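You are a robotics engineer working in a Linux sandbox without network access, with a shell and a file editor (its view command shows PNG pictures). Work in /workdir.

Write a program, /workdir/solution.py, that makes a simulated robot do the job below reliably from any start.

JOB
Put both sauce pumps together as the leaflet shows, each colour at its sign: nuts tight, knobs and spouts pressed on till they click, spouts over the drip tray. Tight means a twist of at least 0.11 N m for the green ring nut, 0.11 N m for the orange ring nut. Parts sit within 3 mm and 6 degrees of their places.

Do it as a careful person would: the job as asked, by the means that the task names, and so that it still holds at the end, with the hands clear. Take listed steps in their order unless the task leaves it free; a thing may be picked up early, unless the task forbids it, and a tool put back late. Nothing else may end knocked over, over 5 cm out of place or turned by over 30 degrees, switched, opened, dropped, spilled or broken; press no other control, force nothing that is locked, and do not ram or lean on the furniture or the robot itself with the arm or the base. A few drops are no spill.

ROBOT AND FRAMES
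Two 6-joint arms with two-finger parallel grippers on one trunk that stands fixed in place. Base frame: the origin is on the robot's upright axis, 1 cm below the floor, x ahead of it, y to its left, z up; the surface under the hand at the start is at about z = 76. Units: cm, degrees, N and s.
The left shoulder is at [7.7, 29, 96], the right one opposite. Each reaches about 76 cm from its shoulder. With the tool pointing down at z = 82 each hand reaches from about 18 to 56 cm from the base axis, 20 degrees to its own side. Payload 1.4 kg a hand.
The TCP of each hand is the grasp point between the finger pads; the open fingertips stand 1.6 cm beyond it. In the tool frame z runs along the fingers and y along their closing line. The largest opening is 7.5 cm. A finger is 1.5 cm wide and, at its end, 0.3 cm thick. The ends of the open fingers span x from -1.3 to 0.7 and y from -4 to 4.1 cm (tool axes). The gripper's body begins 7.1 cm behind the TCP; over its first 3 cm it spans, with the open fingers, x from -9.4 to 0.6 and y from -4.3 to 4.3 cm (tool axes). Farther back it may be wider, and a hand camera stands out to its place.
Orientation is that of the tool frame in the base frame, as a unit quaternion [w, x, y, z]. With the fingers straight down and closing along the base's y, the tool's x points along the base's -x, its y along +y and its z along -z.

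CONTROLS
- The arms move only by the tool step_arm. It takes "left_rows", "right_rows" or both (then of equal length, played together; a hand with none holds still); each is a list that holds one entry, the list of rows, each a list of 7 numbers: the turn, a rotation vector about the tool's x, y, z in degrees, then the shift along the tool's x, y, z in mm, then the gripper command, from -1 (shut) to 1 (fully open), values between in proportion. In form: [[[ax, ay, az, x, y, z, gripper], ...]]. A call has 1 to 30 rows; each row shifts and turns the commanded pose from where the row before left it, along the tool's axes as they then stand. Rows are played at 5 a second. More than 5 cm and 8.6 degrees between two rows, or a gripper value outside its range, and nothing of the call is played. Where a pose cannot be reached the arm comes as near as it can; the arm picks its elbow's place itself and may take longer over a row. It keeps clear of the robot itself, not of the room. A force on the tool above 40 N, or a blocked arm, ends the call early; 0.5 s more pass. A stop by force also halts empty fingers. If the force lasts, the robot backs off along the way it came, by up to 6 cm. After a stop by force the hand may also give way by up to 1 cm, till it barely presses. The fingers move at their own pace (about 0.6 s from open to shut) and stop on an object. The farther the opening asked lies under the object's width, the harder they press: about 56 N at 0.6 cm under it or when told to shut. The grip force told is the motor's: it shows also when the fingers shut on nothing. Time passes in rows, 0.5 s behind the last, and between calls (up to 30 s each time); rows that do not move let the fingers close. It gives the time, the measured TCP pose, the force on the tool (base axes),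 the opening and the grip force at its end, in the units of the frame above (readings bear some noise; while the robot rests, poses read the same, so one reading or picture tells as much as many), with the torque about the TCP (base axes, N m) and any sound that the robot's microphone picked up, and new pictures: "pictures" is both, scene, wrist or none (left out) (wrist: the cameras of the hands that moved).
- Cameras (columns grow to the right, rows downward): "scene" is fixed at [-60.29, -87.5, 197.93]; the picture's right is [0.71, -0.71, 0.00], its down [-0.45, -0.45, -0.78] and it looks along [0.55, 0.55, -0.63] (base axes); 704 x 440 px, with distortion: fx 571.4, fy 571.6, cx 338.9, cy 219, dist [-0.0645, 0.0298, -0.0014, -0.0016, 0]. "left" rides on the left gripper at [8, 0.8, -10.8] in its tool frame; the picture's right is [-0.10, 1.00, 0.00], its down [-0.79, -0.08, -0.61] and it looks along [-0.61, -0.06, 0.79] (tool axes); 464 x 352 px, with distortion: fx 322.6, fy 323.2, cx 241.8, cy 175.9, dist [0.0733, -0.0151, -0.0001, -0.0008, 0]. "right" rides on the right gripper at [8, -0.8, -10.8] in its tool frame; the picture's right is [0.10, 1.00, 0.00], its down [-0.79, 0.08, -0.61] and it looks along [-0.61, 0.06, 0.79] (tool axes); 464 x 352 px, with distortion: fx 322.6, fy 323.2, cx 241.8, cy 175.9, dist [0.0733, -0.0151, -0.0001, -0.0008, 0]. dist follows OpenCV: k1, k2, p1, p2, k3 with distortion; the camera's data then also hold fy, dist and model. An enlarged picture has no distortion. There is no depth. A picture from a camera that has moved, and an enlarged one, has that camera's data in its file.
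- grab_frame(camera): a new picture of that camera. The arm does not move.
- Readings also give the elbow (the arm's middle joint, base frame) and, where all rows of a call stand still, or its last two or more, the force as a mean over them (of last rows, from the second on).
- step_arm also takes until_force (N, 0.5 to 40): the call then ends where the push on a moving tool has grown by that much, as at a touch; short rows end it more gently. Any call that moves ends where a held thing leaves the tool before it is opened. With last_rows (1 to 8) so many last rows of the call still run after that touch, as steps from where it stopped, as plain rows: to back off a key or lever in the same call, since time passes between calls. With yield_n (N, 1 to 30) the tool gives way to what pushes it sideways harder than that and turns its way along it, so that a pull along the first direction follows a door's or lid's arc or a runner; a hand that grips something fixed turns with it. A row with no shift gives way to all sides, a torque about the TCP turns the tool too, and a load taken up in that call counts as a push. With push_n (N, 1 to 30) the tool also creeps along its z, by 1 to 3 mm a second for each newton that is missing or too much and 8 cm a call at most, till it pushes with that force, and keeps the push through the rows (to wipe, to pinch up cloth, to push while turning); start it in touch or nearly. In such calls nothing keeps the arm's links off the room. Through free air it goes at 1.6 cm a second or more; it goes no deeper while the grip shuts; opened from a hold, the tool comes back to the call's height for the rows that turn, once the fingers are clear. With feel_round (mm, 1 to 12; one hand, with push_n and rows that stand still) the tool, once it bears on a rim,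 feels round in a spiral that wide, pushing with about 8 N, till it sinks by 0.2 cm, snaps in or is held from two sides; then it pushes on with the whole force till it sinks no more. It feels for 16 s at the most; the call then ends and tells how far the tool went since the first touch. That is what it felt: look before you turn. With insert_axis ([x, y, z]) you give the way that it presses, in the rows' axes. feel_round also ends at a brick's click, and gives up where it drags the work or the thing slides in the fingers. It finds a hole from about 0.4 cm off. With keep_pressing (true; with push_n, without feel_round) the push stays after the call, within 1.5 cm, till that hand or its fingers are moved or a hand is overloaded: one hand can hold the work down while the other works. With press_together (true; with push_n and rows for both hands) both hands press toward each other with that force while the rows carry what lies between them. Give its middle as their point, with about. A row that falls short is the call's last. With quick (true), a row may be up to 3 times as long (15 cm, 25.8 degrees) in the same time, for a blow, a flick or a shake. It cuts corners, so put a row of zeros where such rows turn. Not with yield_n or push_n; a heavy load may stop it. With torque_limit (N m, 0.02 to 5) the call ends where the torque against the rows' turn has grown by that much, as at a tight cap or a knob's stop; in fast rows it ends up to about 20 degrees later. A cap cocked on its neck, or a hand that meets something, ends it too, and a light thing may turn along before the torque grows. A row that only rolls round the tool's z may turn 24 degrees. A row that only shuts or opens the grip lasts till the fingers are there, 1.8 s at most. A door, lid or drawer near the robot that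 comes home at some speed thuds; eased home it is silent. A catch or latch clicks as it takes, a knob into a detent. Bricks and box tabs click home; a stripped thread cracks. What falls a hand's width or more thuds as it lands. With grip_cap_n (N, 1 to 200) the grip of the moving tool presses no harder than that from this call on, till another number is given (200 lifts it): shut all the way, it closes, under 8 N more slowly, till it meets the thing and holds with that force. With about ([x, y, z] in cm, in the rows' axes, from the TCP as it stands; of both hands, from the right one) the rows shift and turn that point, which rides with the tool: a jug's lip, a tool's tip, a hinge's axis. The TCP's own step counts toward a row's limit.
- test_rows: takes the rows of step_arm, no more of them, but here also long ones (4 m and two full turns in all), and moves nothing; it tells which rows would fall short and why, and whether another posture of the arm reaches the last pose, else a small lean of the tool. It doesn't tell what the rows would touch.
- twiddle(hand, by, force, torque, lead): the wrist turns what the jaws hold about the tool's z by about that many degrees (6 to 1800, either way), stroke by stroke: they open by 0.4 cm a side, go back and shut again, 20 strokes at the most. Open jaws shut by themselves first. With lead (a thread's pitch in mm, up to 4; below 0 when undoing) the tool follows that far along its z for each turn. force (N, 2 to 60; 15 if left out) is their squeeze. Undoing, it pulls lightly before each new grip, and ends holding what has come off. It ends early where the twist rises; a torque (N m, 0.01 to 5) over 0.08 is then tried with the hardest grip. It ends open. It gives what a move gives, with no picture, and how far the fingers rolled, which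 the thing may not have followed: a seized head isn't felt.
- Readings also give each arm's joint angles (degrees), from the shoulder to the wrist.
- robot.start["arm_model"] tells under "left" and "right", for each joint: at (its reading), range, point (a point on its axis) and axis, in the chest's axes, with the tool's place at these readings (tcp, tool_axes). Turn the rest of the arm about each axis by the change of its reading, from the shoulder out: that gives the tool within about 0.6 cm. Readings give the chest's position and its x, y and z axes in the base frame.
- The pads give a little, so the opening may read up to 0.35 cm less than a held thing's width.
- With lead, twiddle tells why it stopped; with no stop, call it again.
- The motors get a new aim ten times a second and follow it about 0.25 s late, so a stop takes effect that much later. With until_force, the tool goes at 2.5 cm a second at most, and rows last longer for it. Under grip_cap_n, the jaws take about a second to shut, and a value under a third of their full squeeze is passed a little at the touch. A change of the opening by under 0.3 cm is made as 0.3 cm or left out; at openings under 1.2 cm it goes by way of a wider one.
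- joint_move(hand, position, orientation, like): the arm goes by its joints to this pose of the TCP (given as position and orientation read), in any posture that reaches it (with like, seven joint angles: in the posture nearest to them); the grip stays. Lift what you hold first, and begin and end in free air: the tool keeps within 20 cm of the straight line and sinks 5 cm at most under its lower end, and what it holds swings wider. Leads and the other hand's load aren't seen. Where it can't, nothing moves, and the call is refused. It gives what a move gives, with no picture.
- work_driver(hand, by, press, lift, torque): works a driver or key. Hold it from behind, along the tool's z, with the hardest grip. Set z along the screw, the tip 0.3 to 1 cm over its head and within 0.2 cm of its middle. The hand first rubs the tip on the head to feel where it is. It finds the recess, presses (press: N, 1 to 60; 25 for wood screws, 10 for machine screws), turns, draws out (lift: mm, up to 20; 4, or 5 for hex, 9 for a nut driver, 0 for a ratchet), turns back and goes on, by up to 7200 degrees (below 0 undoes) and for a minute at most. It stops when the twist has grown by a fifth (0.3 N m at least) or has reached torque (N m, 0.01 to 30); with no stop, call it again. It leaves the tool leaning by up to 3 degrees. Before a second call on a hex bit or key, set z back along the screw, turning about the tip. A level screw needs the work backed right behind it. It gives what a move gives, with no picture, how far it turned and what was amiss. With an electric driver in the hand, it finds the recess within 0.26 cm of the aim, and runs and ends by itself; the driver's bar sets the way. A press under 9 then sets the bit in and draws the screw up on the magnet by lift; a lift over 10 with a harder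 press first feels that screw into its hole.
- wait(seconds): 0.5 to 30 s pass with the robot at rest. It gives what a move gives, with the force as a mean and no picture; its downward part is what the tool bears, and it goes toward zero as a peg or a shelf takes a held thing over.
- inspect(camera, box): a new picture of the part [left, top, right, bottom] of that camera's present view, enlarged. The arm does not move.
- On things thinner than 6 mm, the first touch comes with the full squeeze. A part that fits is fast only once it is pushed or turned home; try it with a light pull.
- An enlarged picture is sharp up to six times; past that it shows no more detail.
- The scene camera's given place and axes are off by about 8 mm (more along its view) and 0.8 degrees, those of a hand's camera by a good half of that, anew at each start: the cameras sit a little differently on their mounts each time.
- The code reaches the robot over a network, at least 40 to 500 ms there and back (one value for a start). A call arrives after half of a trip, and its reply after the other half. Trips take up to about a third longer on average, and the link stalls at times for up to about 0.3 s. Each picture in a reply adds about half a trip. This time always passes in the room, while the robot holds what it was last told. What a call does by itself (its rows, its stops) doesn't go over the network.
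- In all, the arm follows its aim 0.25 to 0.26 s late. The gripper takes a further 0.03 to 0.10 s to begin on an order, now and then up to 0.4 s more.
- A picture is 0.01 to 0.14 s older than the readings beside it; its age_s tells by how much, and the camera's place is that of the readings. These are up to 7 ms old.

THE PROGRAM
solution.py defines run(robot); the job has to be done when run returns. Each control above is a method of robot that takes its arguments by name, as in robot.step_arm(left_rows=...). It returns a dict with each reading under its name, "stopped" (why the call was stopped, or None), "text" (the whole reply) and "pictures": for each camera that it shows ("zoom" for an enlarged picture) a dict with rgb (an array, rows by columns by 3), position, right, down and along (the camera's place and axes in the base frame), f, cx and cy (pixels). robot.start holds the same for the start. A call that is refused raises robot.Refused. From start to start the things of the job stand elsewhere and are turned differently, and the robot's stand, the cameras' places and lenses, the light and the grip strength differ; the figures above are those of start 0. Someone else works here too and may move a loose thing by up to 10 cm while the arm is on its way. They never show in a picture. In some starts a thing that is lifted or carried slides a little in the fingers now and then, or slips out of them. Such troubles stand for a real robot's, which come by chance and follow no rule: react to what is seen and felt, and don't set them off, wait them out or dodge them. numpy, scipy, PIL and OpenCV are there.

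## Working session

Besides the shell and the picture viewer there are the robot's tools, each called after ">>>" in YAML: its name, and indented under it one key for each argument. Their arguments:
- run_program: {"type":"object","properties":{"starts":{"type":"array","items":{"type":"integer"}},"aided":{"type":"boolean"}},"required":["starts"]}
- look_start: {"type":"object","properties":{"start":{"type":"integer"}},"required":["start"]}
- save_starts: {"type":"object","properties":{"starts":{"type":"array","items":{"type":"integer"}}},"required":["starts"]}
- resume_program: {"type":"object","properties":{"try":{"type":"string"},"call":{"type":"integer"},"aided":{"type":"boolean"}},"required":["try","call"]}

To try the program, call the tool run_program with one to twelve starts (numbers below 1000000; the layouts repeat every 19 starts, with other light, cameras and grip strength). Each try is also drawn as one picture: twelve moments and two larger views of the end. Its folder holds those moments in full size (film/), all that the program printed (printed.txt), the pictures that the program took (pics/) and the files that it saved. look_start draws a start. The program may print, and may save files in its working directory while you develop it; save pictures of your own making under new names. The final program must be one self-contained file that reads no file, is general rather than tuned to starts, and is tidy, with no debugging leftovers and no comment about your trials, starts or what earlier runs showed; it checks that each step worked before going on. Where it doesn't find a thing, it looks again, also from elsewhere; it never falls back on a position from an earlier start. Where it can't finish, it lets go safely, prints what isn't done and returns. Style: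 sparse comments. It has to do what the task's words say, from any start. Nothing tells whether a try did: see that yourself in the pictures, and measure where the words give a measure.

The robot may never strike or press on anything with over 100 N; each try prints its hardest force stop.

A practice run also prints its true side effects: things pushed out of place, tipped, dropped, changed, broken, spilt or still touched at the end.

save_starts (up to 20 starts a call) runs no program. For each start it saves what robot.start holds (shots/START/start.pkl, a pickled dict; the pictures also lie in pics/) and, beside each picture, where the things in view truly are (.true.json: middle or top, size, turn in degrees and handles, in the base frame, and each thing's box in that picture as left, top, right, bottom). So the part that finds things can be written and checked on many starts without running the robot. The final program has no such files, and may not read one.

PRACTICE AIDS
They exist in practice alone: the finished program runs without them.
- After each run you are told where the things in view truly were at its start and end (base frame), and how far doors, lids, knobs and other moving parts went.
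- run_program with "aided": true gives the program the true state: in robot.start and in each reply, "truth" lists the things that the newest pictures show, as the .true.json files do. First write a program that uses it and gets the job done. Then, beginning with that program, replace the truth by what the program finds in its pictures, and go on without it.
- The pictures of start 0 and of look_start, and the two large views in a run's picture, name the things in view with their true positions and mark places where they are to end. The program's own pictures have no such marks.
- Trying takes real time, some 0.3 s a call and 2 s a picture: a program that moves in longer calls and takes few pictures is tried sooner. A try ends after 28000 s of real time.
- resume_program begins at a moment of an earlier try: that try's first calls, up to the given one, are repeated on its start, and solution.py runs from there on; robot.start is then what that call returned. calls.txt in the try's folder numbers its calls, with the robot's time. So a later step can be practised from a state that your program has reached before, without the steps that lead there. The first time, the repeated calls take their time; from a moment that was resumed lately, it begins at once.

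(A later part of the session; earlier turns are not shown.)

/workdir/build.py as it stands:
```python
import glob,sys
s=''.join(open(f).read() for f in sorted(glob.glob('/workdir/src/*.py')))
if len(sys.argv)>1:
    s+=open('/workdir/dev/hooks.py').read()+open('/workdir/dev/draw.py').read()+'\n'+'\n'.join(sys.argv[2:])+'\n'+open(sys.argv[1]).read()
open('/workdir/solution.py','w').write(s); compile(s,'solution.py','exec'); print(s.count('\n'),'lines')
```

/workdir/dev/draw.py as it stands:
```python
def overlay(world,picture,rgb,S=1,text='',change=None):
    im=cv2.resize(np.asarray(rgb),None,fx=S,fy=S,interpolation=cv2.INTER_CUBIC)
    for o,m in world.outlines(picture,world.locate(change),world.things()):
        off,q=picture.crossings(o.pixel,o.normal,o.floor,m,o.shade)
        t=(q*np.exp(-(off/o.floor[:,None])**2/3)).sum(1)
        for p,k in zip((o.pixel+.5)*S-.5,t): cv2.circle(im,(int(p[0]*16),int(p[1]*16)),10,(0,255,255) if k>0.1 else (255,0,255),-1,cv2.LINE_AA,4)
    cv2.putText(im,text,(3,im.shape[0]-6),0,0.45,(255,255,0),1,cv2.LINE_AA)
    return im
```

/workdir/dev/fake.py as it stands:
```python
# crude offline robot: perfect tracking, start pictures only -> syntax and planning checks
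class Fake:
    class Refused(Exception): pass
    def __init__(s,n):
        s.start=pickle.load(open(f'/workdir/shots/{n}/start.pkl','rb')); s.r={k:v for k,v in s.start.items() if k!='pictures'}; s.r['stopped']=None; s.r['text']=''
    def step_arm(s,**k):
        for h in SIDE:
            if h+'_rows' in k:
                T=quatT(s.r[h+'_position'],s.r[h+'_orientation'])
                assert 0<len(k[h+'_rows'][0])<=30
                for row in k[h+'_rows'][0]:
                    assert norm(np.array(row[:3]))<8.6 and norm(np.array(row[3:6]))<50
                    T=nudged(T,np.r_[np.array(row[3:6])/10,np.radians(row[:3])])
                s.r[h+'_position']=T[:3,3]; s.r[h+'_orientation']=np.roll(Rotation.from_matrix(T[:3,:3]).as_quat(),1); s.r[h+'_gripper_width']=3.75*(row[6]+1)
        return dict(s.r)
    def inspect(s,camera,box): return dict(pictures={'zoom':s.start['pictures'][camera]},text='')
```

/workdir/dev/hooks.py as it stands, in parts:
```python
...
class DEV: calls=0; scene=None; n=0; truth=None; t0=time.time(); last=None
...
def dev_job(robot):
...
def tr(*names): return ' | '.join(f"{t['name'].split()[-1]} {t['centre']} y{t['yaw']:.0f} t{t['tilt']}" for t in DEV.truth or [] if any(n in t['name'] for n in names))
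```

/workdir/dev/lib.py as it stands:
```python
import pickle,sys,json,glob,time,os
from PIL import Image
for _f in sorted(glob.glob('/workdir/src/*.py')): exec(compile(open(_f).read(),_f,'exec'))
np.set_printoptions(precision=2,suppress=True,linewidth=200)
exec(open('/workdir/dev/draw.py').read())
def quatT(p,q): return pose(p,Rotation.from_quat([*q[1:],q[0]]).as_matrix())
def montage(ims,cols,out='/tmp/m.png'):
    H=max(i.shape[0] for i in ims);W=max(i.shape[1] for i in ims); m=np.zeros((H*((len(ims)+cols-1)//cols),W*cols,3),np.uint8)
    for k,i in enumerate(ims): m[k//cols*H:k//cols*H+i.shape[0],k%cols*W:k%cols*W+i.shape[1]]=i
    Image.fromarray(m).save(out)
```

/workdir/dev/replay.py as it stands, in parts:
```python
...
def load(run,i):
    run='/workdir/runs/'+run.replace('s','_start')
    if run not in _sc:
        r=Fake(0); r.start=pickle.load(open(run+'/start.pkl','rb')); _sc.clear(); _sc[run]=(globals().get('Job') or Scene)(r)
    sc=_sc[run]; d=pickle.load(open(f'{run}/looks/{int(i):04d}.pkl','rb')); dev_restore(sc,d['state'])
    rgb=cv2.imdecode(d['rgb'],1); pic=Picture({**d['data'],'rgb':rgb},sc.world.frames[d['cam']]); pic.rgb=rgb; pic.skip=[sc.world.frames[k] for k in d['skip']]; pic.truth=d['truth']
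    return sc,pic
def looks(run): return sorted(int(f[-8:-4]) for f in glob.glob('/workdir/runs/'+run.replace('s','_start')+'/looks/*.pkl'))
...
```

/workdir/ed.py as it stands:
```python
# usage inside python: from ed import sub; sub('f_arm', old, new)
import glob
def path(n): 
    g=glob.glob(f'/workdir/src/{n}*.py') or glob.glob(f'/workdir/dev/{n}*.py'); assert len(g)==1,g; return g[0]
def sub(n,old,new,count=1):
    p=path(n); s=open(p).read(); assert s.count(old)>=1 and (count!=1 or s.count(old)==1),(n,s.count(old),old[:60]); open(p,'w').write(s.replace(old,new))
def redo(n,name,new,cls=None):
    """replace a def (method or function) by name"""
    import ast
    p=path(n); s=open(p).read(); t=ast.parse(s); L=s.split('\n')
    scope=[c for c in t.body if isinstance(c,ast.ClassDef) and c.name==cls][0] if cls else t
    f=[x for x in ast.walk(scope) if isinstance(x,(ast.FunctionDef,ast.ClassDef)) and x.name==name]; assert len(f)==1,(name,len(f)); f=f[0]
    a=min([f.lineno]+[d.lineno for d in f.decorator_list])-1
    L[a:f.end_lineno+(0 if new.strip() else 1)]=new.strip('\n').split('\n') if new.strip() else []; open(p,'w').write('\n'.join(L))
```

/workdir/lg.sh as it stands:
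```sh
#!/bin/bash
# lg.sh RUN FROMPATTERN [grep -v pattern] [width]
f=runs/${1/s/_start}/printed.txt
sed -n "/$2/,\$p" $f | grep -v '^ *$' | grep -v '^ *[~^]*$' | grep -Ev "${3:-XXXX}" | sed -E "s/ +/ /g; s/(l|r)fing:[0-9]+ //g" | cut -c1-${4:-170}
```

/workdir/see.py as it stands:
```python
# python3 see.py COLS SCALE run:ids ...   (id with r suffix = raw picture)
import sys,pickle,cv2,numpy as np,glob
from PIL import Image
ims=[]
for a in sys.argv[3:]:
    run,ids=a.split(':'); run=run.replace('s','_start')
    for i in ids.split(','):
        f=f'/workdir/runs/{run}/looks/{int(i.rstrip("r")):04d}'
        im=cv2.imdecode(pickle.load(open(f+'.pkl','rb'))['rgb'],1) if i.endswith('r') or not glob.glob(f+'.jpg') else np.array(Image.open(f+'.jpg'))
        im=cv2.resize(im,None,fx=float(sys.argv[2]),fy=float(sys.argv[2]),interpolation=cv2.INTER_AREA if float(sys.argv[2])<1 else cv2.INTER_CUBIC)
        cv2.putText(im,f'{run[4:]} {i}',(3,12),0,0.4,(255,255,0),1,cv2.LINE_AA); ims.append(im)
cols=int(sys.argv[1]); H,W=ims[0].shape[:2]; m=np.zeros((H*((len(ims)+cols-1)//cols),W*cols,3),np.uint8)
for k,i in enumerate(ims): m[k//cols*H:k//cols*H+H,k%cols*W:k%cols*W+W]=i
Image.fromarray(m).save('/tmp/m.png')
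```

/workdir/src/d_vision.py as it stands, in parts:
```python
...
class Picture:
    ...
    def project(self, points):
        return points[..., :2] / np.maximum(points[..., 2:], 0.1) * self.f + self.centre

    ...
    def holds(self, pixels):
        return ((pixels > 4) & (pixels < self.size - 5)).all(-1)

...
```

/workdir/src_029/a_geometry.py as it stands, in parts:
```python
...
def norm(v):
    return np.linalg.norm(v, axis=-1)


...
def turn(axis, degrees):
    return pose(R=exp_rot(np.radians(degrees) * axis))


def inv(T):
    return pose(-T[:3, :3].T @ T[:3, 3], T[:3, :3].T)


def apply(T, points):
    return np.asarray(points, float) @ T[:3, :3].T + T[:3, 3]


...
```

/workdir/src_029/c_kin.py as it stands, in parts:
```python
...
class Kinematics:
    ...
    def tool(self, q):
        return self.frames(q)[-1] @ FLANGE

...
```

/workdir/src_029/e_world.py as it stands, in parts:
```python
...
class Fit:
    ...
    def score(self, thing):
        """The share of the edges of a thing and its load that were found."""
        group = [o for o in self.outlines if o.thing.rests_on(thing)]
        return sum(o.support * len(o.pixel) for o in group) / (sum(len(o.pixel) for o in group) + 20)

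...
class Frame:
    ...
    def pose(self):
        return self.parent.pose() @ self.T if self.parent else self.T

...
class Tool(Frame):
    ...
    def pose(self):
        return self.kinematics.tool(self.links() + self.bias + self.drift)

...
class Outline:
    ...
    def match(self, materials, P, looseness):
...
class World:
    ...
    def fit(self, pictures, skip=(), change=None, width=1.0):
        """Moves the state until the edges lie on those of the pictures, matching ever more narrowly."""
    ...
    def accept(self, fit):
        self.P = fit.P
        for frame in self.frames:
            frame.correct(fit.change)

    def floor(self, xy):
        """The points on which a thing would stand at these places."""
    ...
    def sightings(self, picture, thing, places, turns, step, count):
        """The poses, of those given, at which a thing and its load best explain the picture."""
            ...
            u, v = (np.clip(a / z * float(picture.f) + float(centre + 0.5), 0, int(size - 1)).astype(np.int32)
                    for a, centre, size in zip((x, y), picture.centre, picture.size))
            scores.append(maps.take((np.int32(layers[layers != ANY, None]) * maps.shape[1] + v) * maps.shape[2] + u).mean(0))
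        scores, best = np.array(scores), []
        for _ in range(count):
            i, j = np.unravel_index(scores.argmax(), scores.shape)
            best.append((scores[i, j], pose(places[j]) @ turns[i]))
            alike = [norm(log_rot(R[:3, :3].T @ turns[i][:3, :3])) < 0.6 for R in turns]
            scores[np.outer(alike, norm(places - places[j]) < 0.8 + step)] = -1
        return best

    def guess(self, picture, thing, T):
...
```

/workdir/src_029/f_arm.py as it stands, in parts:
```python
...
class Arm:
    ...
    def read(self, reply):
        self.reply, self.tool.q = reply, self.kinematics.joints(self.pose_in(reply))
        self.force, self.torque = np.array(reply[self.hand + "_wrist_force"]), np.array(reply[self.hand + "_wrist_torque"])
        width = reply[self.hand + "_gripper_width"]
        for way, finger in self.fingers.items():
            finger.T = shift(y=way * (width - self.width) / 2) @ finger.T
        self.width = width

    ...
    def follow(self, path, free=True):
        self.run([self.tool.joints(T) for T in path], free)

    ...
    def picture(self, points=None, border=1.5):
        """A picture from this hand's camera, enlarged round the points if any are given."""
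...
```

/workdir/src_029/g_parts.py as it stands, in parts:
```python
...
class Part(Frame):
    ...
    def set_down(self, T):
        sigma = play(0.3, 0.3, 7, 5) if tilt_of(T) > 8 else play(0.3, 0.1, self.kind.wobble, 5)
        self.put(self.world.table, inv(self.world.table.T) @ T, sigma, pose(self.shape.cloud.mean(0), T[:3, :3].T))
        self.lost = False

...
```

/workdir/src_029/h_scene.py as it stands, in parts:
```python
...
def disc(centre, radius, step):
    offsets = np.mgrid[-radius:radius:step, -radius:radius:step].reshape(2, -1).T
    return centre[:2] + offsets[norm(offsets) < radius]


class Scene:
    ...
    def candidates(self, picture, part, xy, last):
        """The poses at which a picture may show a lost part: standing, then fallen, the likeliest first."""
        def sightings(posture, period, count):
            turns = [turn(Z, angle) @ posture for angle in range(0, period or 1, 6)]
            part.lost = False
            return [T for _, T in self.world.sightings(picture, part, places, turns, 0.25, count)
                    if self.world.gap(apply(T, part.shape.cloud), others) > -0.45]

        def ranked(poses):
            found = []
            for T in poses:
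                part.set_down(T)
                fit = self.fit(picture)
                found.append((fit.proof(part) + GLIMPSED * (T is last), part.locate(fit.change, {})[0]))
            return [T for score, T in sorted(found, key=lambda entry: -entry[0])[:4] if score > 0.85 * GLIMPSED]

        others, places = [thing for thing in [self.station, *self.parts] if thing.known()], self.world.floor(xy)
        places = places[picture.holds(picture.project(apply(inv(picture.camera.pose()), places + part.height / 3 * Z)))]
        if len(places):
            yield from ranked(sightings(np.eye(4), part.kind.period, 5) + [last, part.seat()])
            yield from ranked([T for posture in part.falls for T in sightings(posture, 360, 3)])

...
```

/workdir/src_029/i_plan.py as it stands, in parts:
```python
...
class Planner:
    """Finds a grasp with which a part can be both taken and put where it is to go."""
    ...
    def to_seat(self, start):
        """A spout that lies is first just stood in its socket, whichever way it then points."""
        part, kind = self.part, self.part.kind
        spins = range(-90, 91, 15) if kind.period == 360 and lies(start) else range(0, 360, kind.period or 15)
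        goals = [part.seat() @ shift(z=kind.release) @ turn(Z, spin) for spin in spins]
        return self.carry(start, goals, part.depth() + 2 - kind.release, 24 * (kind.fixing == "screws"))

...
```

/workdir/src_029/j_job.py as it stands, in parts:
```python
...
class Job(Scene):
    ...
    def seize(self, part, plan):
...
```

View /tmp/m.png

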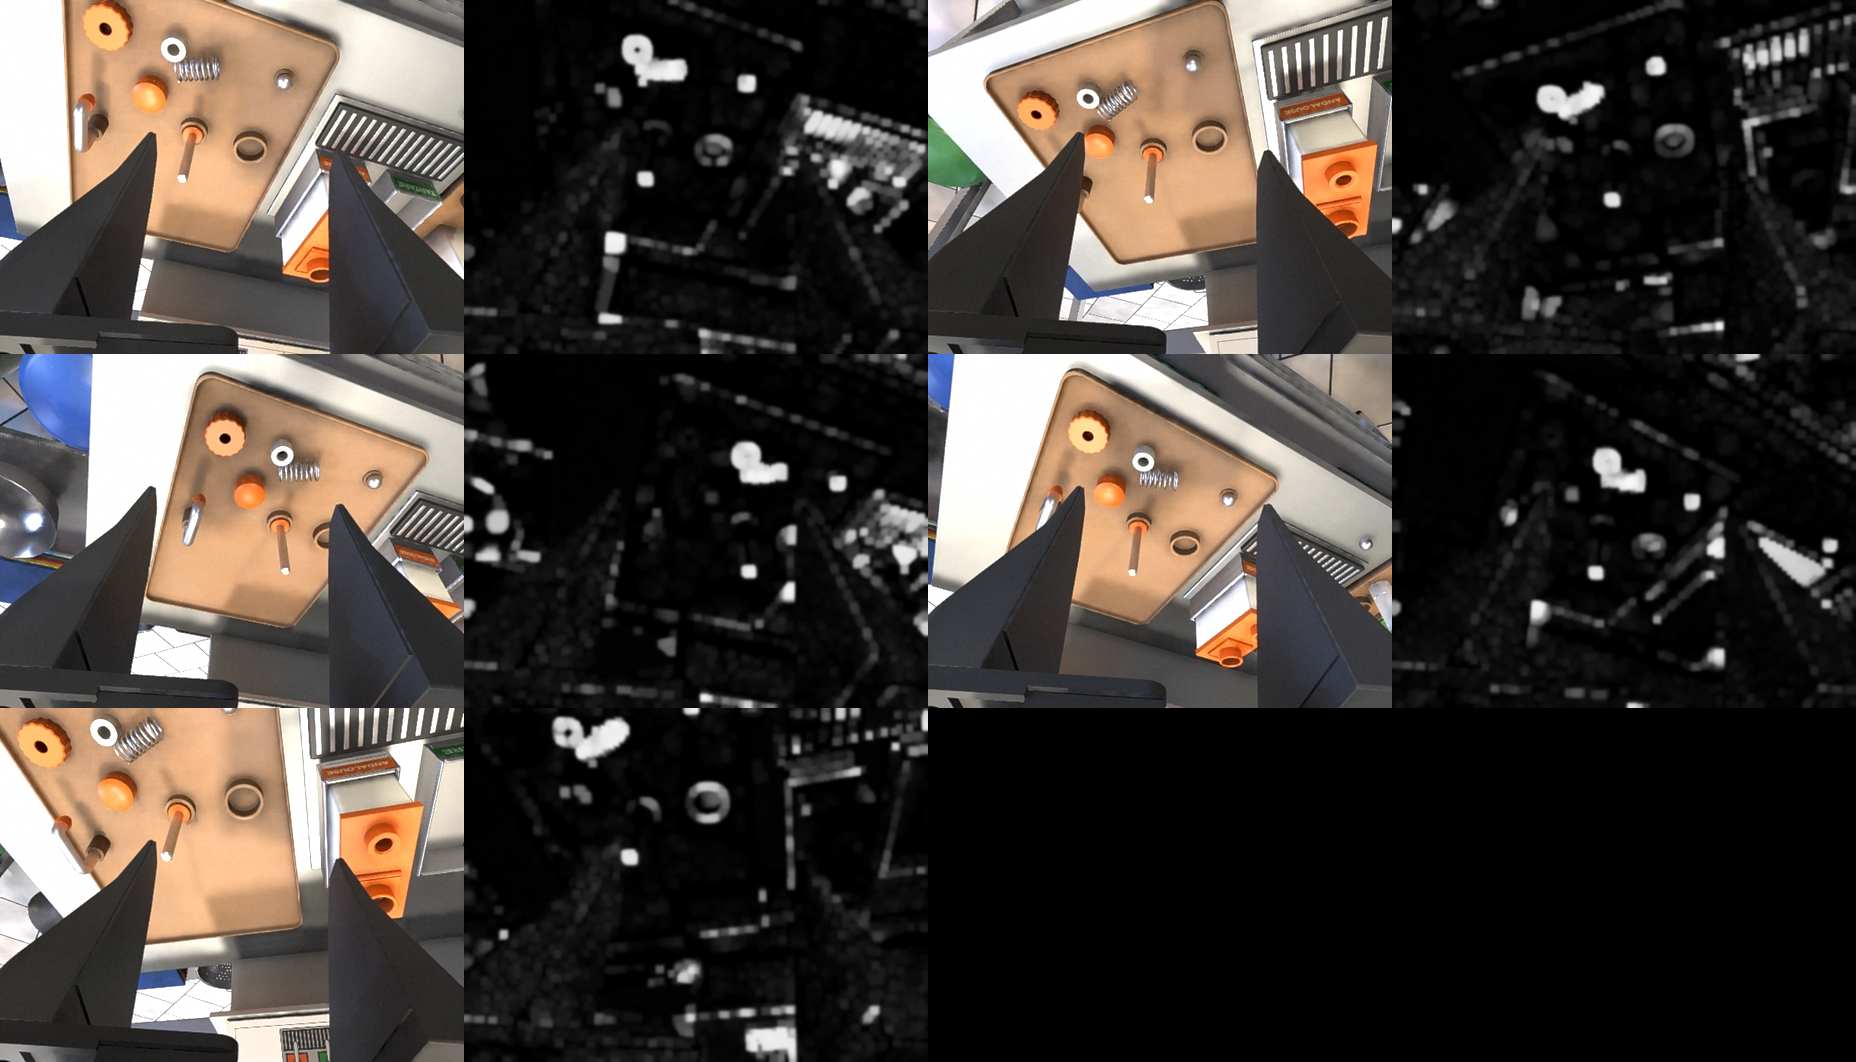

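```bash
cd /workdir && cat > e.py <<'E'
from ed import *
sub('e','''            scores[np.outer(alike, norm(places - places[j]) < 0.8 + step)] = -1
''','''            scores[np.outer(alike, norm(places - places[j]) < 0.8 + step)] = -1
            scores -= 0.03 * (norm(places - places[j]) < 24 * step)
''')
sub('h','sightings(posture, 360, 3)','sightings(posture, 360, 4)')
E
python3 e.py; cat dev/sights.py; ls runs | tail -12; nproc
```

```text
exec(open('/workdir/dev/replay.py').read())
NAMES=dict(jar='sauce jar',lid='jar lid',barrel='pump barrel',ball='valve ball',spring='pump spring',piston='piston',nut='ring nut',collar='portion collar',knob='pump knob',spout='spout')
MID=dict(jar=4.25,lid=1.4,barrel=4.85,ball=0.8,spring=2.0,piston=4.25,nut=0.85,collar=0.8,knob=1.2,spout=3.1)
def mid(p): return apply(p.pose(),(-2.55*(p.kind.name=='spout'),0,MID[p.kind.name]))
def true_of(truth,p):
    c=[np.array(t['centre']) for t in truth or [] if t['name'].endswith(NAMES[p.kind.name])]
    c=[x for x in c if norm(x-mid(p))<4]
    return min(c,key=lambda x:norm(x-mid(p))) if c else None
def held(sc): return [p for p in sc.parts if isinstance(p.parent,Tool)]
def pairs(run):
    L=looks(run)
    for i in L:
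        if i+1 in L:
            sc,pic=load(run,i); h=held(sc)
            if h and pic.camera.parent is h[0].parent and pic.f>340 and h[0].kind.name!='jar': yield i
def err(sc,p,truth):
    b=p.pump.parts[p.kind.mouth[0]]; tp,tb=true_of(truth,p),true_of(truth,b)
    return None if tp is None or tb is None else (mid(p)-mid(b))-(tp-tb)
if __name__=='__main__':
  for run in sys.argv[1:]:
    for i in pairs(run):
        sc,pic=load(run,i+1); p=held(sc)[0]; f=sc.world.fit([load(run,i)[1],pic]); sc.world.accept(f)
        b=p.pump.parts[p.kind.mouth[0]]
        print(run,i,short(p),err(sc,p,pic.truth),'%.0f %.0f'%(100*f.proof(p),100*f.proof(b)))
026_start3
026_start4
026_start5
026_start6
026_start7
027_start22
027_start23
027_start24
027_start26
028_start22
029_start20
029_start21
2
```

```bash
cd /workdir && cat > /tmp/t7.py <<'E'
exec(open('/workdir/dev/replay.py').read())
res=collections.defaultdict(list)
for run in '026s3 026s4 026s5 026s6 026s7 027s22 027s23 027s24 027s26 029s20 029s21'.split():
    n=0
    for i in looks(run)[:40]:
        sc,pic=load(run,i)
        if pic.f>340: continue
        f=sc.fit(pic)
        for o in f.outlines:
            if isinstance(o.thing,Part) and o.thing.kind.name in('ball','spring') and o.support>0.3 and len(o.pixel)>12 and f.score(o.thing.pump.tray)>0.5 and i%4<2:
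                sc,pic=load(run,i); sc.world.accept(sc.fit(pic)); part=o.thing; T=part.pose(); part.set_down(T)
                places=sc.world.floor(disc(T[:3,3],20,0.25))
                places = places[pic.holds(pic.project(apply(inv(pic.camera.pose()), places + part.height / 3 * Z)))]
                S=sc.world.sightings(pic,part,places,[np.eye(4)],0.25,5)
                r=[k for k,(s,P) in enumerate(S) if norm((P-T)[:2,3])<0.7]
                res[part.kind.name].append(r[0] if r else 9)
                if not r: print(run,i,part.name,round(o.support,2))
for k in res: print(k,collections.Counter(res[k]))
E
time python3 /tmp/t7.py
```

```text
027s22 29 orange spring 0.72
027s22 40 green spring 0.75
027s24 41 orange spring 0.6
027s26 45 green spring 0.71
029s21 41 green spring 0.8
spring Counter({0: 63, 9: 5, 2: 1})
ball Counter({0: 3, 2: 1, 1: 1})
real	1m18.393s
user	2m18.180s
sys	0m1.311s
```

```bash
cd /workdir && ./lg.sh 029s20 '== green spout' 'XXXX' 150 | head -64; python3 see.py 4 1 029s20:241,243,253,254,268,270,279,280
```

```text
== green spout @call 236 t=441 real=590
 to_seat[236] green spout left cost 9 lean 15 pad [0. 0. 4.4] goal [45.5 7.56 85.76] yaw -5.3 tilt 0.0
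 travel[237] right to [ 28. -34. 102.] err [ 0.27 -0.04 0.11] q [ -9. -11. 13. 74. 3. -10.]
 move[239] left err [-0.09 0.06 0.17] F [ 1.9 -0.2 0.9] M [0.05 0.07 0.04]
 travel[239] left to [46.99 35.45 86.24] err [-0.09 0.06 0.17] q [10. 32. -0. 47. -5. 9.]
 look 240 l x1.5 gtray:82 gspou:83
 sees[240] green spout True 0.83 [47.12 35.22 75.76] yaw -3.4 tilt 1.9
 settle[242] err [-0.08 0.01 -0.03] F [ 0.1 -0.4 0.2]
 look 243 l x1.3 gtray:85 gknob:57 gspou:80
 sees[243] green spout True 0.77 [47.1 35.22 75.76] yaw -3.4 tilt 1.9
 move[244] left err [0.11 0.03 0.18] F [-0.2 -0.9 0.7] M [-0.07 0.06 -0.02]
 grip[245] left (0, 55) width 1.06 F [ 0.7 -0.1 3.2] grip 60.2
 move[246] left err [-0.84 0.33 -1.46] F [-0.5 0.3 -4.6] M [ 0.31 -0.06 0.02]
 move[247] left err [0.13 0.06 2.69] F [-5.5 4.8 2.6] M [-0.96 -0.16 -0.21]
 grip[248] left (4.16,) width 4.2 F [-1.8 0.1 1.2] grip 0.0
 grip[249] left (0, 30) width 0.0 F [-0.4 -0.5 0.6] grip 45.6
== dropped green spout @call 249 t=469 real=625
Trouble: the green spout is not in the left hand.
 grip[250] left (2.36,) width 2.4 F [ 0.1 -0.2 0. ] grip 0.1
 move[251] left err [ 0.75 -0.26 -0.35] F [-1.3 1.1 0.3] M [-0.03 0. -0.03]
 travel[252] left to [43.64 30.71 97.36] err [ 0.39 -0.65 -1. ] q [ 1. 29. -19. 76. 2. -2.]
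 look 253 l x1.0 stat:81 gtray:10 gjar:60 glid:79
 sees[254] green spout False 0.08 [51.66 32.22 80.07] yaw -5.2 tilt 11.1
 sees[255] green spout False 0.44 [51.56 34.26 75.83] yaw -4.8 tilt 0.8
 sees[256] green spout False 0.27 [70.96 35.62 75.16] yaw -178.3 tilt 1.3
 sees[257] green spout False 0.15 [70.04 35.65 75.19] yaw -179.4 tilt 1.4
 sees[258] green spout False 0.29 [69.61 28.77 75.92] yaw -7.6 tilt 93.1
 sees[259] green spout False 0.25 [69.16 20.06 75.8 ] yaw -3.1 tilt 88.1
 sees[260] green spout False 0.31 [69.12 21.21 75.95] yaw -4.0 tilt 89.8
 sees[261] green spout False 0.24 [69.58 31.19 76.14] yaw -1.5 tilt 94.1
 travel[262] left to [44.93 25.91 97.36] err [ 0.06 0.03 -0.41] q [ -2. 32. -25. 81. 3. -40.]
 look 263 l x1.0 gtray:8 gknob:3
 sees[264] green spout False 0.17 [51.68 32.47 80.35] yaw -6.7 tilt 18.2
 look 265 l x3.6 gtray:8 gspou:59
 sees[265] green spout True 0.53 [51.26 33.08 75.76] yaw -16.6 tilt 1.8
 travel[266] left to [42.45 37.21 91.33] err [-0.1 -0.17 -0.09] q [ 14. 16. 11. 48. -12. 35.]
 look 267 l x1.0 stat:77 gtray:11 glid:79 gbarr:61 gknob:0
 look 268 l x2.7 gtray:9 gknob:0 gspou:67
 sees[268] green spout True 0.59 [51.39 33. 75.83] yaw -16.7 tilt 1.8
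 to_seat[268] green spout left cost 10 lean 15 pad [0. 0. 4.4] goal [45.47 7.59 85.76] yaw -5.3 tilt 0.1
 travel[269] left to [51.1 33.3 86.23] err [-0.02 0.01 0.52] q [ 6. 39. -13. 53. -10. 34.]
 look 270 l x1.5 stat:71 gtray:9 gspou:58
 sees[270] green spout True 0.51 [51.21 33.02 75.82] yaw -17.5 tilt 1.7
 settle[271] err [ 0.08 -0.05 -0.02] F [ 0.3 -0.1 1.3]
 look 272 l x1.3 stat:69 gtray:14 gjar:45 gspou:62
 sees[272] green spout True 0.49 [51.31 33.04 75.82] yaw -16.8 tilt 1.8
 move[273] left err [-0.04 0.11 0.04] F [-0.1 -0.4 0.4] M [-0.04 0.02 0. ]
 grip[274] left (0, 55) width 1.08 F [0.3 0.4 0.3] grip 60.0
 move[275] left err [-0.86 0.59 -1.89] F [-0.1 -0.8 -5.6] M [ 0.38 -0.06 -0.02]
 travel[276] left to [45. 7.65 99.06] err [1.76 3.42 4.71] q [-28. 36. -47. 83. 16. -23.]
 travel[277] right to [ 36.1 -12.67 100.19] err [-0.09 -0.03 -0.03] q [ 28. 5. 4. 59. 15. -33.]
 look 278 r x1.0 stat:71 gtray:15 gjar:56 glid:77 gbarr:76 gball:75 gpist:68 gknob:0 gspou:0 ojar:48
 likeliest[280] green spout score 0.09 proof 0.09 station 0.74
 look 279 l x1.4 stat:71 gtray:4 glid:83 gbarr:69 gpist:67 gspou:11 otray:76
 look 280 r x1.6 gtray:10 gjar:63 glid:83 gbarr:81 gpist:66 gknob:0
 sight[280] green spout 0.09 off [ 3.55 3.21 13.74] yaw 1.4 tilt 11.6 pad [-0.2 0.05 4.2 ] lean 14.6
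 [281] step_arm: stopped in row 9 (left hand): the force on the tool passed its limit at 41 N (the readings are from after the stop); the commanded po
Trouble: stopped in row 9 (left hand): the force on the tool passed its limit at 41 N (the readings are from after the stop); the commanded pose is no
 [282] step_arm: None ['heard: thud', 'stops so far: 1, the hardest at 41 N']
 move[282] left err [-0.15 -0.42 -0.19] F [-0.5 -0.4 -1. ] M [0.05 0.01 0.02]
 [283] step_arm: None ['stops so far: 1, the hardest at 41 N']
 travel[283] right to [ 28. -34. 102.] err [-0.68 -0.27 0.22] q [-10. -12. 13. 75. 2. -10.]
 [284] step_arm: None ['stops so far: 1, the hardest at 41 N']
 travel[284] left to [44.96 7.56 99. ] err [-0.24 -1.1 -0.41] q [-29. 42. -44. 81. 3. -26.]Traceback (most recent call last):
  File "/workdir/see.py", line 9, in <module>
    im=cv2.imdecode(pickle.load(open(f+'.pkl','rb'))['rgb'],1) if i.endswith('r') or not glob.glob(f+'.jpg') else np.array(Image.open(f+'.jpg'))
                                ~~~~^^^^^^^^^^^^^^^
FileNotFoundError: [Errno 2] No such file or directory: '/workdir/runs/029_start20/looks/0241.pkl'
```

```bash
cd /workdir && cat > /tmp/lifts.py <<'E'
import glob,re,sys
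for f in sorted(glob.glob('/workdir/runs/0*/printed.txt')):
    if f.split('/')[3][:3]<sys.argv[1]: continue
    L=open(f).read().split('\n'); cur=''
    for i,l in enumerate(L):
        if l.startswith('== '): cur=l[3:].split(' @')[0]
        if l.startswith(' to_seat'): lean=re.findall(r'lean (-?\d+)',l)
        if re.match(r' +grip\[\d+\] \w+ \(0, ',l) and any(k in cur for k in sys.argv[2].split(',')):
            nxt=[x for x in L[i+1:i+4] if 'move[' in x]
            if nxt: print(f.split('/')[3],cur,re.sub(' +',' ',l[l.index('width'):l.index(' grip ',8)]),'|',re.sub(' +',' ',nxt[0]))
E
python3 /tmp/lifts.py 020 spout; python3 /tmp/lifts.py 026 piston,barrel
```

```text
025_start0 green spout width 1.06 F [-0.7 -1. 0.5] |  move[746] left err [-0.31 -0.05 -0.56] F [ 0.1 -0.7 -1.5] M [-0.01 -0.08 -0.04]
026_start6 green spout width 1.08 F [-0.3 0.6 2. ] |  move[903] left err [-0.39 0.08 -1.13] F [-0.6 -0.5 -1.7] M [-0.01 -0.01 -0.01]
026_start6 orange spout width 1.08 F [-1. 0.1 -0.4] |  move[944] right err [-0.13 0.15 -0.35] F [-0.2 0.1 -1.7] M [ 0. -0.04 0.02]
027_start26 green spout width 1.09 F [ 0.5 -0.9 1.4] |  move[935] left err [-0.18 0.11 -1.03] F [-0.7 -0.5 -1.5] M [ 0.01 -0.03 0.03]
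029_start20 green spout width 1.06 F [ 0.7 -0.1 3.2] |  move[246] left err [-0.84 0.33 -1.46] F [-0.5 0.3 -4.6] M [ 0.31 -0.06 0.02]
029_start20 dropped green spout width 1.08 F [0.3 0.4 0.3] |  move[275] left err [-0.86 0.59 -1.89] F [-0.1 -0.8 -5.6] M [ 0.38 -0.06 -0.02]
026_start2 green barrel width 2.85 F [-0.4 0.5 0.4] |  move[189] left err [-0.08 0.28 -0.71] F [ 0.3 0.4 -2.4] M [ 0.02 -0.06 0.02]
026_start2 orange barrel width 2.91 F [ 0.1 -0.9 0.9] |  move[219] right err [-0.1 -0.07 -0.34] F [ 0.7 -0.2 -1.8] M [ 0.01 -0.05 -0.01]
026_start6 green barrel width 2.91 F [-0.5 0.1 2.5] |  move[202] left err [-0.4 0.26 -1.09] F [ 1. -0.5 -1.1] M [-0.02 0. -0.01]
026_start6 orange barrel width 2.94 F [-0.1 -0.9 0.2] |  move[235] right err [-0.17 0.14 -0.54] F [-0.9 0.4 -1.2] M [ 0.03 -0.04 0.02]
026_start6 green piston width 0.9 F [0.1 0.4 0. ] |  move[390] left err [-0.44 0.23 -0.85] F [-0.6 0.3 -1.2] M [-0.01 -0.03 -0.01]
026_start6 orange piston width 0.9 F [ 0.3 -1.1 -0.1] |  move[426] right err [-0.24 -0.07 -0.51] F [-0.2 -0.1 -1.9] M [-0.01 -0.08 -0.03]
027_start22 green barrel width 2.85 F [-0.7 0.1 1.8] |  move[196] left err [-0.01 0.05 0.12] F [ 0.5 -0.2 -0.7] M [-0.02 -0.02 0.01]
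027_start23 green barrel width 2.83 F [ 0.3 -0.3 0.4] |  move[201] left err [-0.34 0.05 -0.74] F [ 0.6 -0.2 -2.5] M [ 0. -0.07 0. ]
027_start23 orange barrel width 2.92 F [-0.1 0.4 0.2] |  move[228] right err [-0.23 -0. -0.43] F [ 0.1 -1.1 -1.6] M [ 0.05 -0.03 0.03]
027_start24 green barrel width 2.92 F [-0.4 0.6 1.2] |  move[195] left err [-0.08 0.07 -0.23] F [ 2. -1. -2.9] M [-0.01 -0.03 -0.04]
027_start24 orange barrel width 2.92 F [ 0.5 -0.6 1.2] |  move[220] right err [-0.52 -0.05 -0.99] F [ 0.3 -0.2 -2.1] M [-0.02 -0.07 0.02]
027_start26 green barrel width 2.85 F [-0.8 -1. 0.5] |  move[223] left err [-0.26 0.27 -1.12] F [-0.8 -0.2 -1.6] M [-0.02 0.01 0.01]
027_start26 orange barrel width 2.85 F [-0.4 -0.6 0.7] |  move[260] right err [-0.02 -0.1 -0.4 ] F [ 0. -1.1 -0.2] M [ 0.01 -0.02 0. ]
027_start26 orange barrel width 2.85 F [ 0.9 -0.5 1. ] |  move[273] right err [-0.14 0.18 -0.38] F [ 0. -0.2 -1.6] M [ 0.02 -0.03 0.01]
027_start26 green piston width 0.9 F [-1.2 0.1 1.1] |  move[435] left err [-0.21 0.15 -0.9 ] F [-0.3 0.5 -1.7] M [-0.04 -0.04 0. ]
027_start26 orange piston width 0.9 F [ 0. -1.1 2.1] |  move[469] right err [-0.11 0.04 -0.42] F [-0.4 0.6 -1. ] M [ 0.01 -0.04 0. ]
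028_start22 green barrel width 2.85 F [1.2 0.7 3.2] |  move[220] right err [-0.48 -0.33 -1.11] F [ 1.2 0.7 -1.9] M [ 0.04 -0.01 0.01]
028_start22 green barrel width 2.82 F [-0.2 -1.1 0.4] |  move[237] left err [0.38 0.13 0.16] F [ 0.1 -0.1 -2.2] M [ 0.04 -0.05 -0.01]
029_start20 green barrel width 2.85 F [0.8 0. 0.8] |  move[119] left err [-0.13 0.02 -0.4 ] F [-0.4 -0.1 -1.7] M [-0.07 -0.05 0.02]
029_start20 green piston width 0.9 F [-0.2 -1. 0.3] |  move[198] left err [ 0.08 0.16 -0.28] F [ 0. -0.3 -1.7] M [-0.04 -0.06 0. ]
029_start20 dropped green piston width 0.9 F [-1. -0.3 2.3] |  move[216] left err [-0.08 0.18 -0.5 ] F [ 0. -0.2 -0.5] M [-0.05 -0.04 0. ]
029_start21 orange barrel width 2.92 F [ 0.4 -0.4 0.4] |  move[133] right err [-0.16 0.03 -0.44] F [ 0.3 -0.6 -1.5] M [ 0. -0.02 0. ]
```

```bash
cd /workdir && python3 see.py 4 1 029s20:240r,243r,253r,263r,270r,278r,279r,280r
```

```text
(no output)
```

View /tmp/m.png

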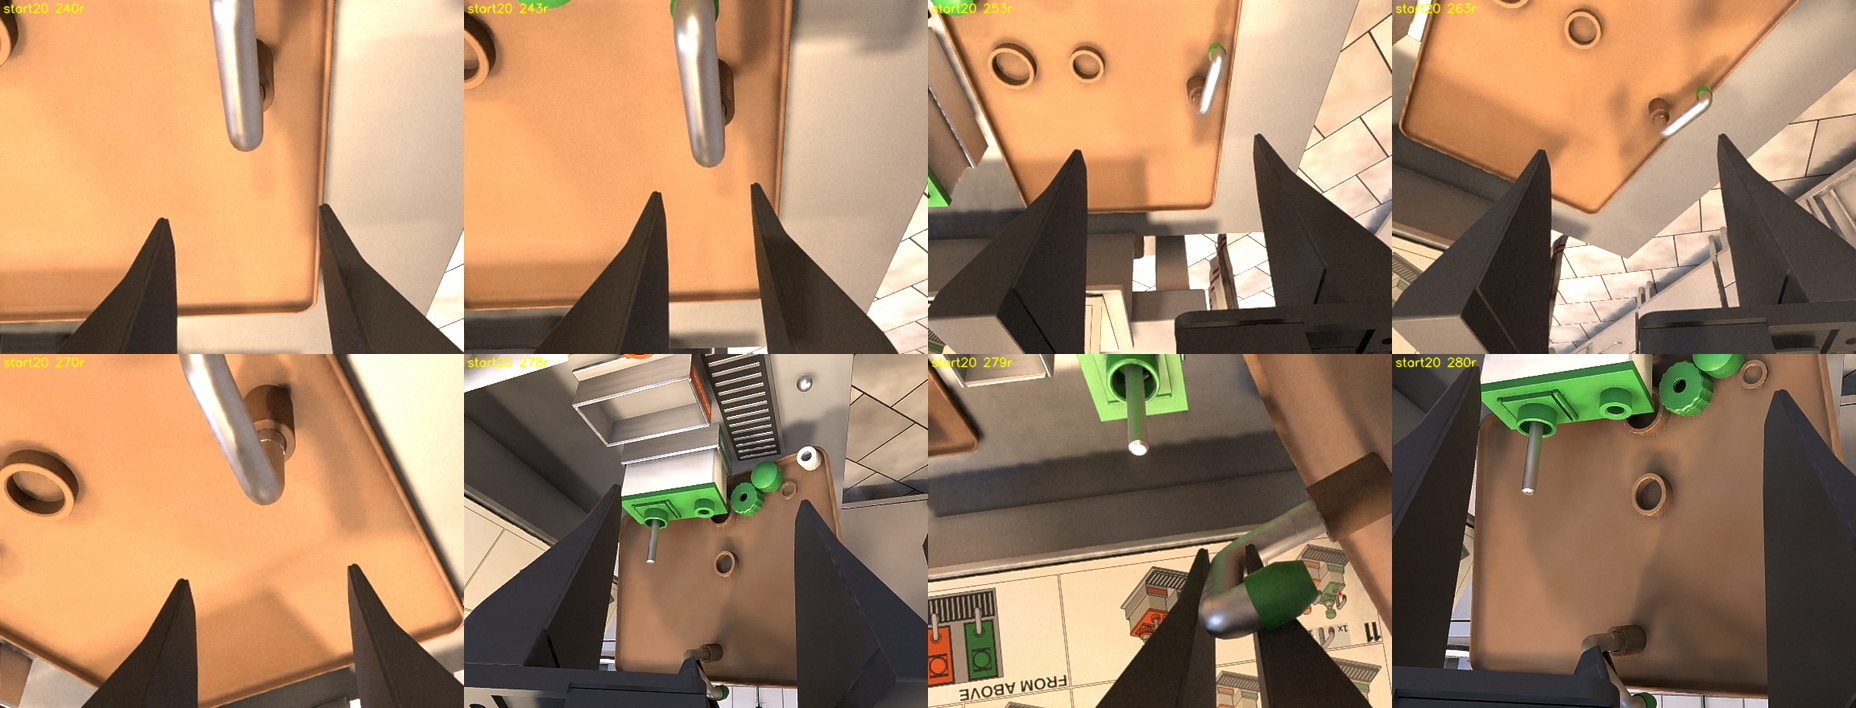

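```bash
cd /workdir && cat dev/hooks.py | sed -n 1,200p | cut -c1-220; cat dev/x_first.py; ls runs/029_start20/cp
```

```text
# ================================================================ DEV HOOKS
import pickle,time,os,sys,traceback
from PIL import Image
np.set_printoptions(precision=2,suppress=True,linewidth=200)
class DEV: calls=0; scene=None; n=0; truth=None; t0=time.time(); last=None
class Spy:
    def __init__(s,r): s._r=r; s.start=r.start; s.Refused=r.Refused
    def __getattr__(s,name):
        f=getattr(s._r,name)
        def g(**k):
            r=f(**k); DEV.calls+=1
            if r.get('truth'): DEV.truth=r['truth']
            if 'time_s' in r: DEV.last=r
            if name=='step_arm' and max(r['left_wrist_torque'][2],r['right_wrist_torque'][2])>0.17: print('   Mz',r['left_wrist_torque'][2],r['right_wrist_torque'][2])
            ex=[l for l in r['text'].split('\n') if l and not l.startswith(('left_','right_','chest','time_s','left joints','right joints','truth'))] if name!='inspect' else []
            ex=[l for l in ex if not ('rows' in l and 'played' in l and len(l)<40)]
            if ex or r.get('stopped'): print(f'   [{DEV.calls}] {name}:',r.get('stopped'),ex)
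            return r
        return g
def dev_state(sc):
    w=sc.world; ix={f:i for i,f in enumerate(w.frames)}
    simple=lambda o:{k:(v.copy() if isinstance(v,np.ndarray) else v) for k,v in o.__dict__.items() if isinstance(v,(np.ndarray,float,int,bool,np.floating,np.bool_))}
    return dict(P=w.P.astype(np.float64),frames=[(ix.get(f.parent),simple(f)) for f in w.frames],arms=[simple(a) for a in sc.arms],calls=DEV.calls,hands=[sc.arms.index(p.arm) for p in sc.parts])
def dev_restore(sc,st):
    w=sc.world; w.P=st['P'].copy()
    for f,(p,d) in zip(w.frames,st['frames']): f.parent=None if p is None else w.frames[p]; f.__dict__.update({k:v for k,v in d.items() if k!='height'})
    for a,d in zip(sc.arms,st['arms']): a.__dict__.update(d)
    for i,p in enumerate(sc.parts):
        if 'hands' in st: p.arm=sc.arms[st['hands'][i]]
        else: p.done=p.rests_on(sc.station)
    DEV.calls=st['calls']
_pi=Picture.__init__
def _pinit(s,data,*a):
    _pi(s,data,*a); s.data={k:v for k,v in data.items() if k!='rgb'}; s.rgb=np.asarray(data['rgb']); s.call=DEV.calls; s.saved=False; s.truth=DEV.truth
Picture.__init__=_pinit
_fit=World.fit
def _wfit(s,pictures,skip=(),change=None,width=1.0):
    for picture in pictures:
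      if DEV.scene and not picture.saved:
        picture.saved=True; os.makedirs('looks',exist_ok=True); st=dev_state(DEV.scene)
        pickle.dump(dict(state=st,data=picture.data,cam=s.frames.index(picture.camera),skip=[s.frames.index(f) for f in [*skip,*picture.skip]],rgb=cv2.imencode('.png',picture.rgb)[1],truth=picture.truth),open(f'looks/{pi
    DEV.pics=pictures
    DEV.fit=_fit(s,pictures,skip,change,width); return DEV.fit
World.fit=_wfit
def short(f): return ''.join(x[:1] if i==0 and ' ' in f.name else x[:4] for i,x in enumerate(f.name.split()))
_acc=World.accept
def _wacc(s,fit):
    _acc(s,fit)
    for p in DEV.pics if DEV.scene else ():
        print(f'   look {p.call} {p.camera.name[0]} x{p.f/332:.1f}',' '.join(f'{short(o.thing)}:{o.support*100:.0f}' for o in fit.outlines if o.picture is p))
        Image.fromarray(overlay(s,p,p.rgb,1,f'{p.call} {p.camera.name[0]}')).save(f'looks/{p.call:04d}.jpg',quality=88)
World.accept=_wacc
def pp(T): return f'{T[:3,3]} yaw {yaw_of(T):.1f} tilt {tilt_of(T):.1f}'
def dev_wrap(cls,name,fmt=None):
    f=getattr(cls,name)
    def g(s,*a,**k):
        r=f(s,*a,**k); print(f'  {name}[{DEV.calls}]',fmt(s,r,*a,**k) if fmt else ''); return r
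    setattr(cls,name,g)
dev_wrap(Arm,'gauge_friction',lambda s,r:f'{np.degrees(s.friction)}')
dev_wrap(Arm,'settle',lambda s,r,T,tol,point=(0,0,1):f'err {apply(s.tool.pose(),point)-apply(T,point)} F {s.force}')
dev_wrap(Arm,'travel',lambda s,r,T:f'{s.hand} to {T[:3,3]} err {s.tool.pose()[:3,3]-T[:3,3]} q {np.degrees(s.tool.q).round()}')

def checkpoint(sc,tag):
    os.makedirs('cp',exist_ok=True); pickle.dump(dict(state=dev_state(sc),last={k:v for k,v in DEV.last.items() if k!='pictures'}),open(f'cp/{DEV.calls:04d}.pkl','wb')); print(f'== {tag} @call {DEV.calls} t={DEV.last["ti
def dev_job(robot):
    spy=Spy(robot)
    if 'FROM' in globals():
        d='/workdir/runs/'+FROM[0].replace('s','_start',1); spy.start=pickle.load(open(d+'/start.pkl','rb'))
    pickle.dump(spy.start,open('start.pkl','wb'))
    sc=DEV.scene=Job(spy)
    if 'FROM' in globals():
        f=f'{d}/cp/{FROM[1]:04d}.pkl'; c=pickle.load(open(f if os.path.exists(f) else f.replace('/cp/','/looks/'),'rb')); dev_restore(sc,c['state']); DEV.last=c.get('last',{'time_s':0})
    return sc
dev_wrap(Arm,'grip',lambda s,r,*a,**k:f'{s.hand} {a} width {s.width} F {s.force} grip {s.reply[s.hand+"_finger_force"]}')
dev_wrap(Arm,'move',lambda s,r,T,*a,**k:f'{s.hand} err {s.tool.pose()[:3,3]-T[:3,3]} F {s.force} M {s.torque}')
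_sees=Scene.sees
def sees(s,arm,part,*a):
    r=_sees(s,arm,part,*a); print(f'  sees[{DEV.calls}] {part.name} {bool(r)} {DEV.fit.proof(part):.2f} {pp(part.pose())}'); return r
Scene.sees=sees
dev_wrap(Scene,'spot',lambda s,r,arm,t,*a:f'{t.name} {r} {pp(t.pose())}')
dev_wrap(Scene,'likeliest',lambda s,r,p,*a:f'{p.name} score {r.score(p):.2f} proof {r.proof(p):.2f} station {r.score(s.station):.2f}')
_fp=lambda s,r,*a:r and f'{s.part.name} {r.arm.hand} cost {r.cost:.0f} lean {180-tilt_of(r.grasp):.0f} pad {(r.grasp@PAD)[:3,3]} goal {pp(r.goal)}'
dev_wrap(Planner,'to_seat',_fp); dev_wrap(Planner,'to_stopover',_fp)
dev_wrap(Job,'sight',lambda s,r,part:f'{part.name} {r.score(part):.2f} off {pp(inv(part.seat()@turn(Z,part.spin))@part.pose())} pad {(inv(part.T)@PAD)[:3,3]} lean {180-tilt_of(part.T):.1f}')
dev_wrap(Arm,'bear',lambda s,r,T,p,*a:f'{a} d {apply(s.tool.pose()@inv(T),p)-p} F {s.force} M {s.torque}')
dev_wrap(Job,'work_in',lambda s,r,part,g:f'{r} rise {part.rise():.2f} goal {g:.2f} miss {part.miss():.2f}')
dev_wrap(Job,'stroke',lambda s,r,*a:f'{r[[0,-1]]}')
dev_wrap(Job,'twist',lambda s,r,n,a:f'{r[0]} {r[1]} rise {n.rise():.2f} '+tr(n.pump.name+' ring'))
dev_wrap(Job,'check_seat',lambda s,r,p:f'{p.name} {pp(inv(p.seat())@p.pose())}')
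dev_wrap(Job,'press',lambda s,r,p:f'{r}')
def tr(*names): return ' | '.join(f"{t['name'].split()[-1]} {t['centre']} y{t['yaw']:.0f} t{t['tilt']}" for t in DEV.truth or [] if any(n in t['name'] for n in names))
def run(robot):
    try:
        sc=dev_job(robot)
        if 'FROM' not in globals(): sc.survey()
        exec(globals().get('PRE',''))
        for part in sc.parts[A:B]:
            checkpoint(sc,part.name); sc.install(part)
        checkpoint(sc,'end')
    except Exception: traceback.print_exc(file=sys.stdout)
    try: sc.withdraw()
    except Exception: traceback.print_exc(file=sys.stdout)
    print('real',time.time()-DEV.t0); print(' '*3000)
0049.pkl
0079.pkl
0110.pkl
0144.pkl
0156.pkl
0189.pkl
0201.pkl
0236.pkl
0249.pkl
```

```bash
cd /workdir && cat > dev/x_draw.py <<'E'
def run(robot):
    try:
        sc=dev_job(robot); part=sc.pumps[PUMP].parts['spout']; plan=Planner(sc,part).to_seat(part.pose()); sc.seize(part,plan)
        arm=part.arm; T=arm.tool.pose(); foot=part.pose()[:3,3]; arm.picture(); print(tr('tray','spout','collar'),[t['name'] for t in DEV.truth])
        for k,height in enumerate(np.arange(STEP,4.6,STEP)):
            A=np.array(ANG); hs=height-STEP+STEP*np.arange(1,len(A)+1)/len(A)
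            arm.follow([pose(foot+h*Z+np.array(OFF)*min(h,1))@turn(Z,a)@pose(-foot)@T for a,h in zip(A,hs)],False)
            print('h %.2f'%height,part.pose()[:3,3]-foot,'F',arm.force,'M',arm.torque)
            if k%3==2:
                f=sc.fit(arm.picture()); print('   ',tr('tray','spout'),'tray score %.2f spout %.2f'%(f.score(part.pump.tray),f.score(part)))
        f=sc.fit(arm.picture()); print('   ',tr('tray','spout'),'tray score %.2f spout %.2f'%(f.score(part.pump.tray),f.score(part)))
    except Exception: traceback.print_exc(file=sys.stdout)
    print('real',time.time()-DEV.t0); print(' '*3000)
E
python3 build.py dev/x_draw.py 'FROM="029s20",236' 'PUMP=0' 'STEP=0.4' 'ANG=(7,14,7,0,-7,-14,-7,0)' 'OFF=(0,0,0)'
```

```text
2087 lines
```

>>> resume_program:
  try: "029_start20"
  call: 236
  aided: true

```text
start 20: the program ran to its end; ended at 483 s after 24 calls; force stops 0; side effects: pumps spout tartare is still touched; picture: runs/030_start20/film.png
truly, at the start (base frame, cm): sauce station middle [45.5, 3.3, 77.9], turned -94.0 degrees; sauce jar middle [55.2, 20.5, 80.3], turned -92.0 degrees; green jar lid middle [55.6, 31.0, 77.5], turned -92.0 degrees; green pump barrel middle [43.1, 19.0, 80.9], turned -92.0 degrees; valve ball middle [32.3, 3.0, 76.4], turned -157.0 degrees; pump spring middle [34.3, 24.4, 78.1], turned -92.0 degrees; green piston middle [43.4, 25.8, 80.3], turned -92.0 degrees; portion collar middle [34.6, 29.9, 76.9], turned -92.0 degrees; sauce jar middle [53.8, -14.9, 80.3], turned -94.0 degrees; orange jar lid middle [53.2, -25.4, 77.5], turned -94.0 degrees; orange pump barrel middle [42.0, -12.2, 80.9], turned -94.0 degrees; valve ball middle [36.6, -10.7, 76.9], turned -99.0 degrees; pump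 spring middle [32.7, -16.6, 78.1], turned -94.0 degrees; orange piston middle [41.6, -19.0, 80.3], turned -94.0 degrees; portion collar middle [32.3, -22.1, 76.9], turned -94.0 degrees; green ring nut middle [34.8, 35.9, 76.9], turned -92.0 degrees
truly, at the end (base frame, cm): sauce station middle [45.5, 3.3, 77.9], turned -94.0 degrees; sauce jar middle [49.2, 8.0, 80.6], turned -94.0 degrees; green jar lid middle [49.2, 8.1, 85.6], turned -94.0 degrees; green pump barrel middle [51.5, 8.0, 82.7], turned -94.0 degrees; valve ball middle [32.3, 3.0, 76.4], turned -157.0 degrees; pump spring middle [51.6, 7.9, 82.2], turned -100.0 degrees; green piston middle [51.5, 8.0, 88.4], turned -98.0 degrees; portion collar middle [34.6, 30.0, 76.9], turned -93.0 degrees; sauce jar middle [53.8, -14.9, 80.3], turned -94.0 degrees; orange jar lid middle [53.2, -25.4, 77.5], turned -94.0 degrees; orange pump barrel middle [42.0, -12.2, 80.9], turned -94.0 degrees; valve ball middle [36.6, -10.7, 76.9], turned -99.0 degrees; pump spring middle [32.7, -16.6, 78.1], turned -94.0 degrees; orange piston middle [41.6, -19.0, 80.3], turned -94.0 degrees; portion collar middle [32.3, -22.1, 76.9], turned -94.0 degrees; green ring nut middle [34.9, 36.0, 77.0], turned -93.0 degrees
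```

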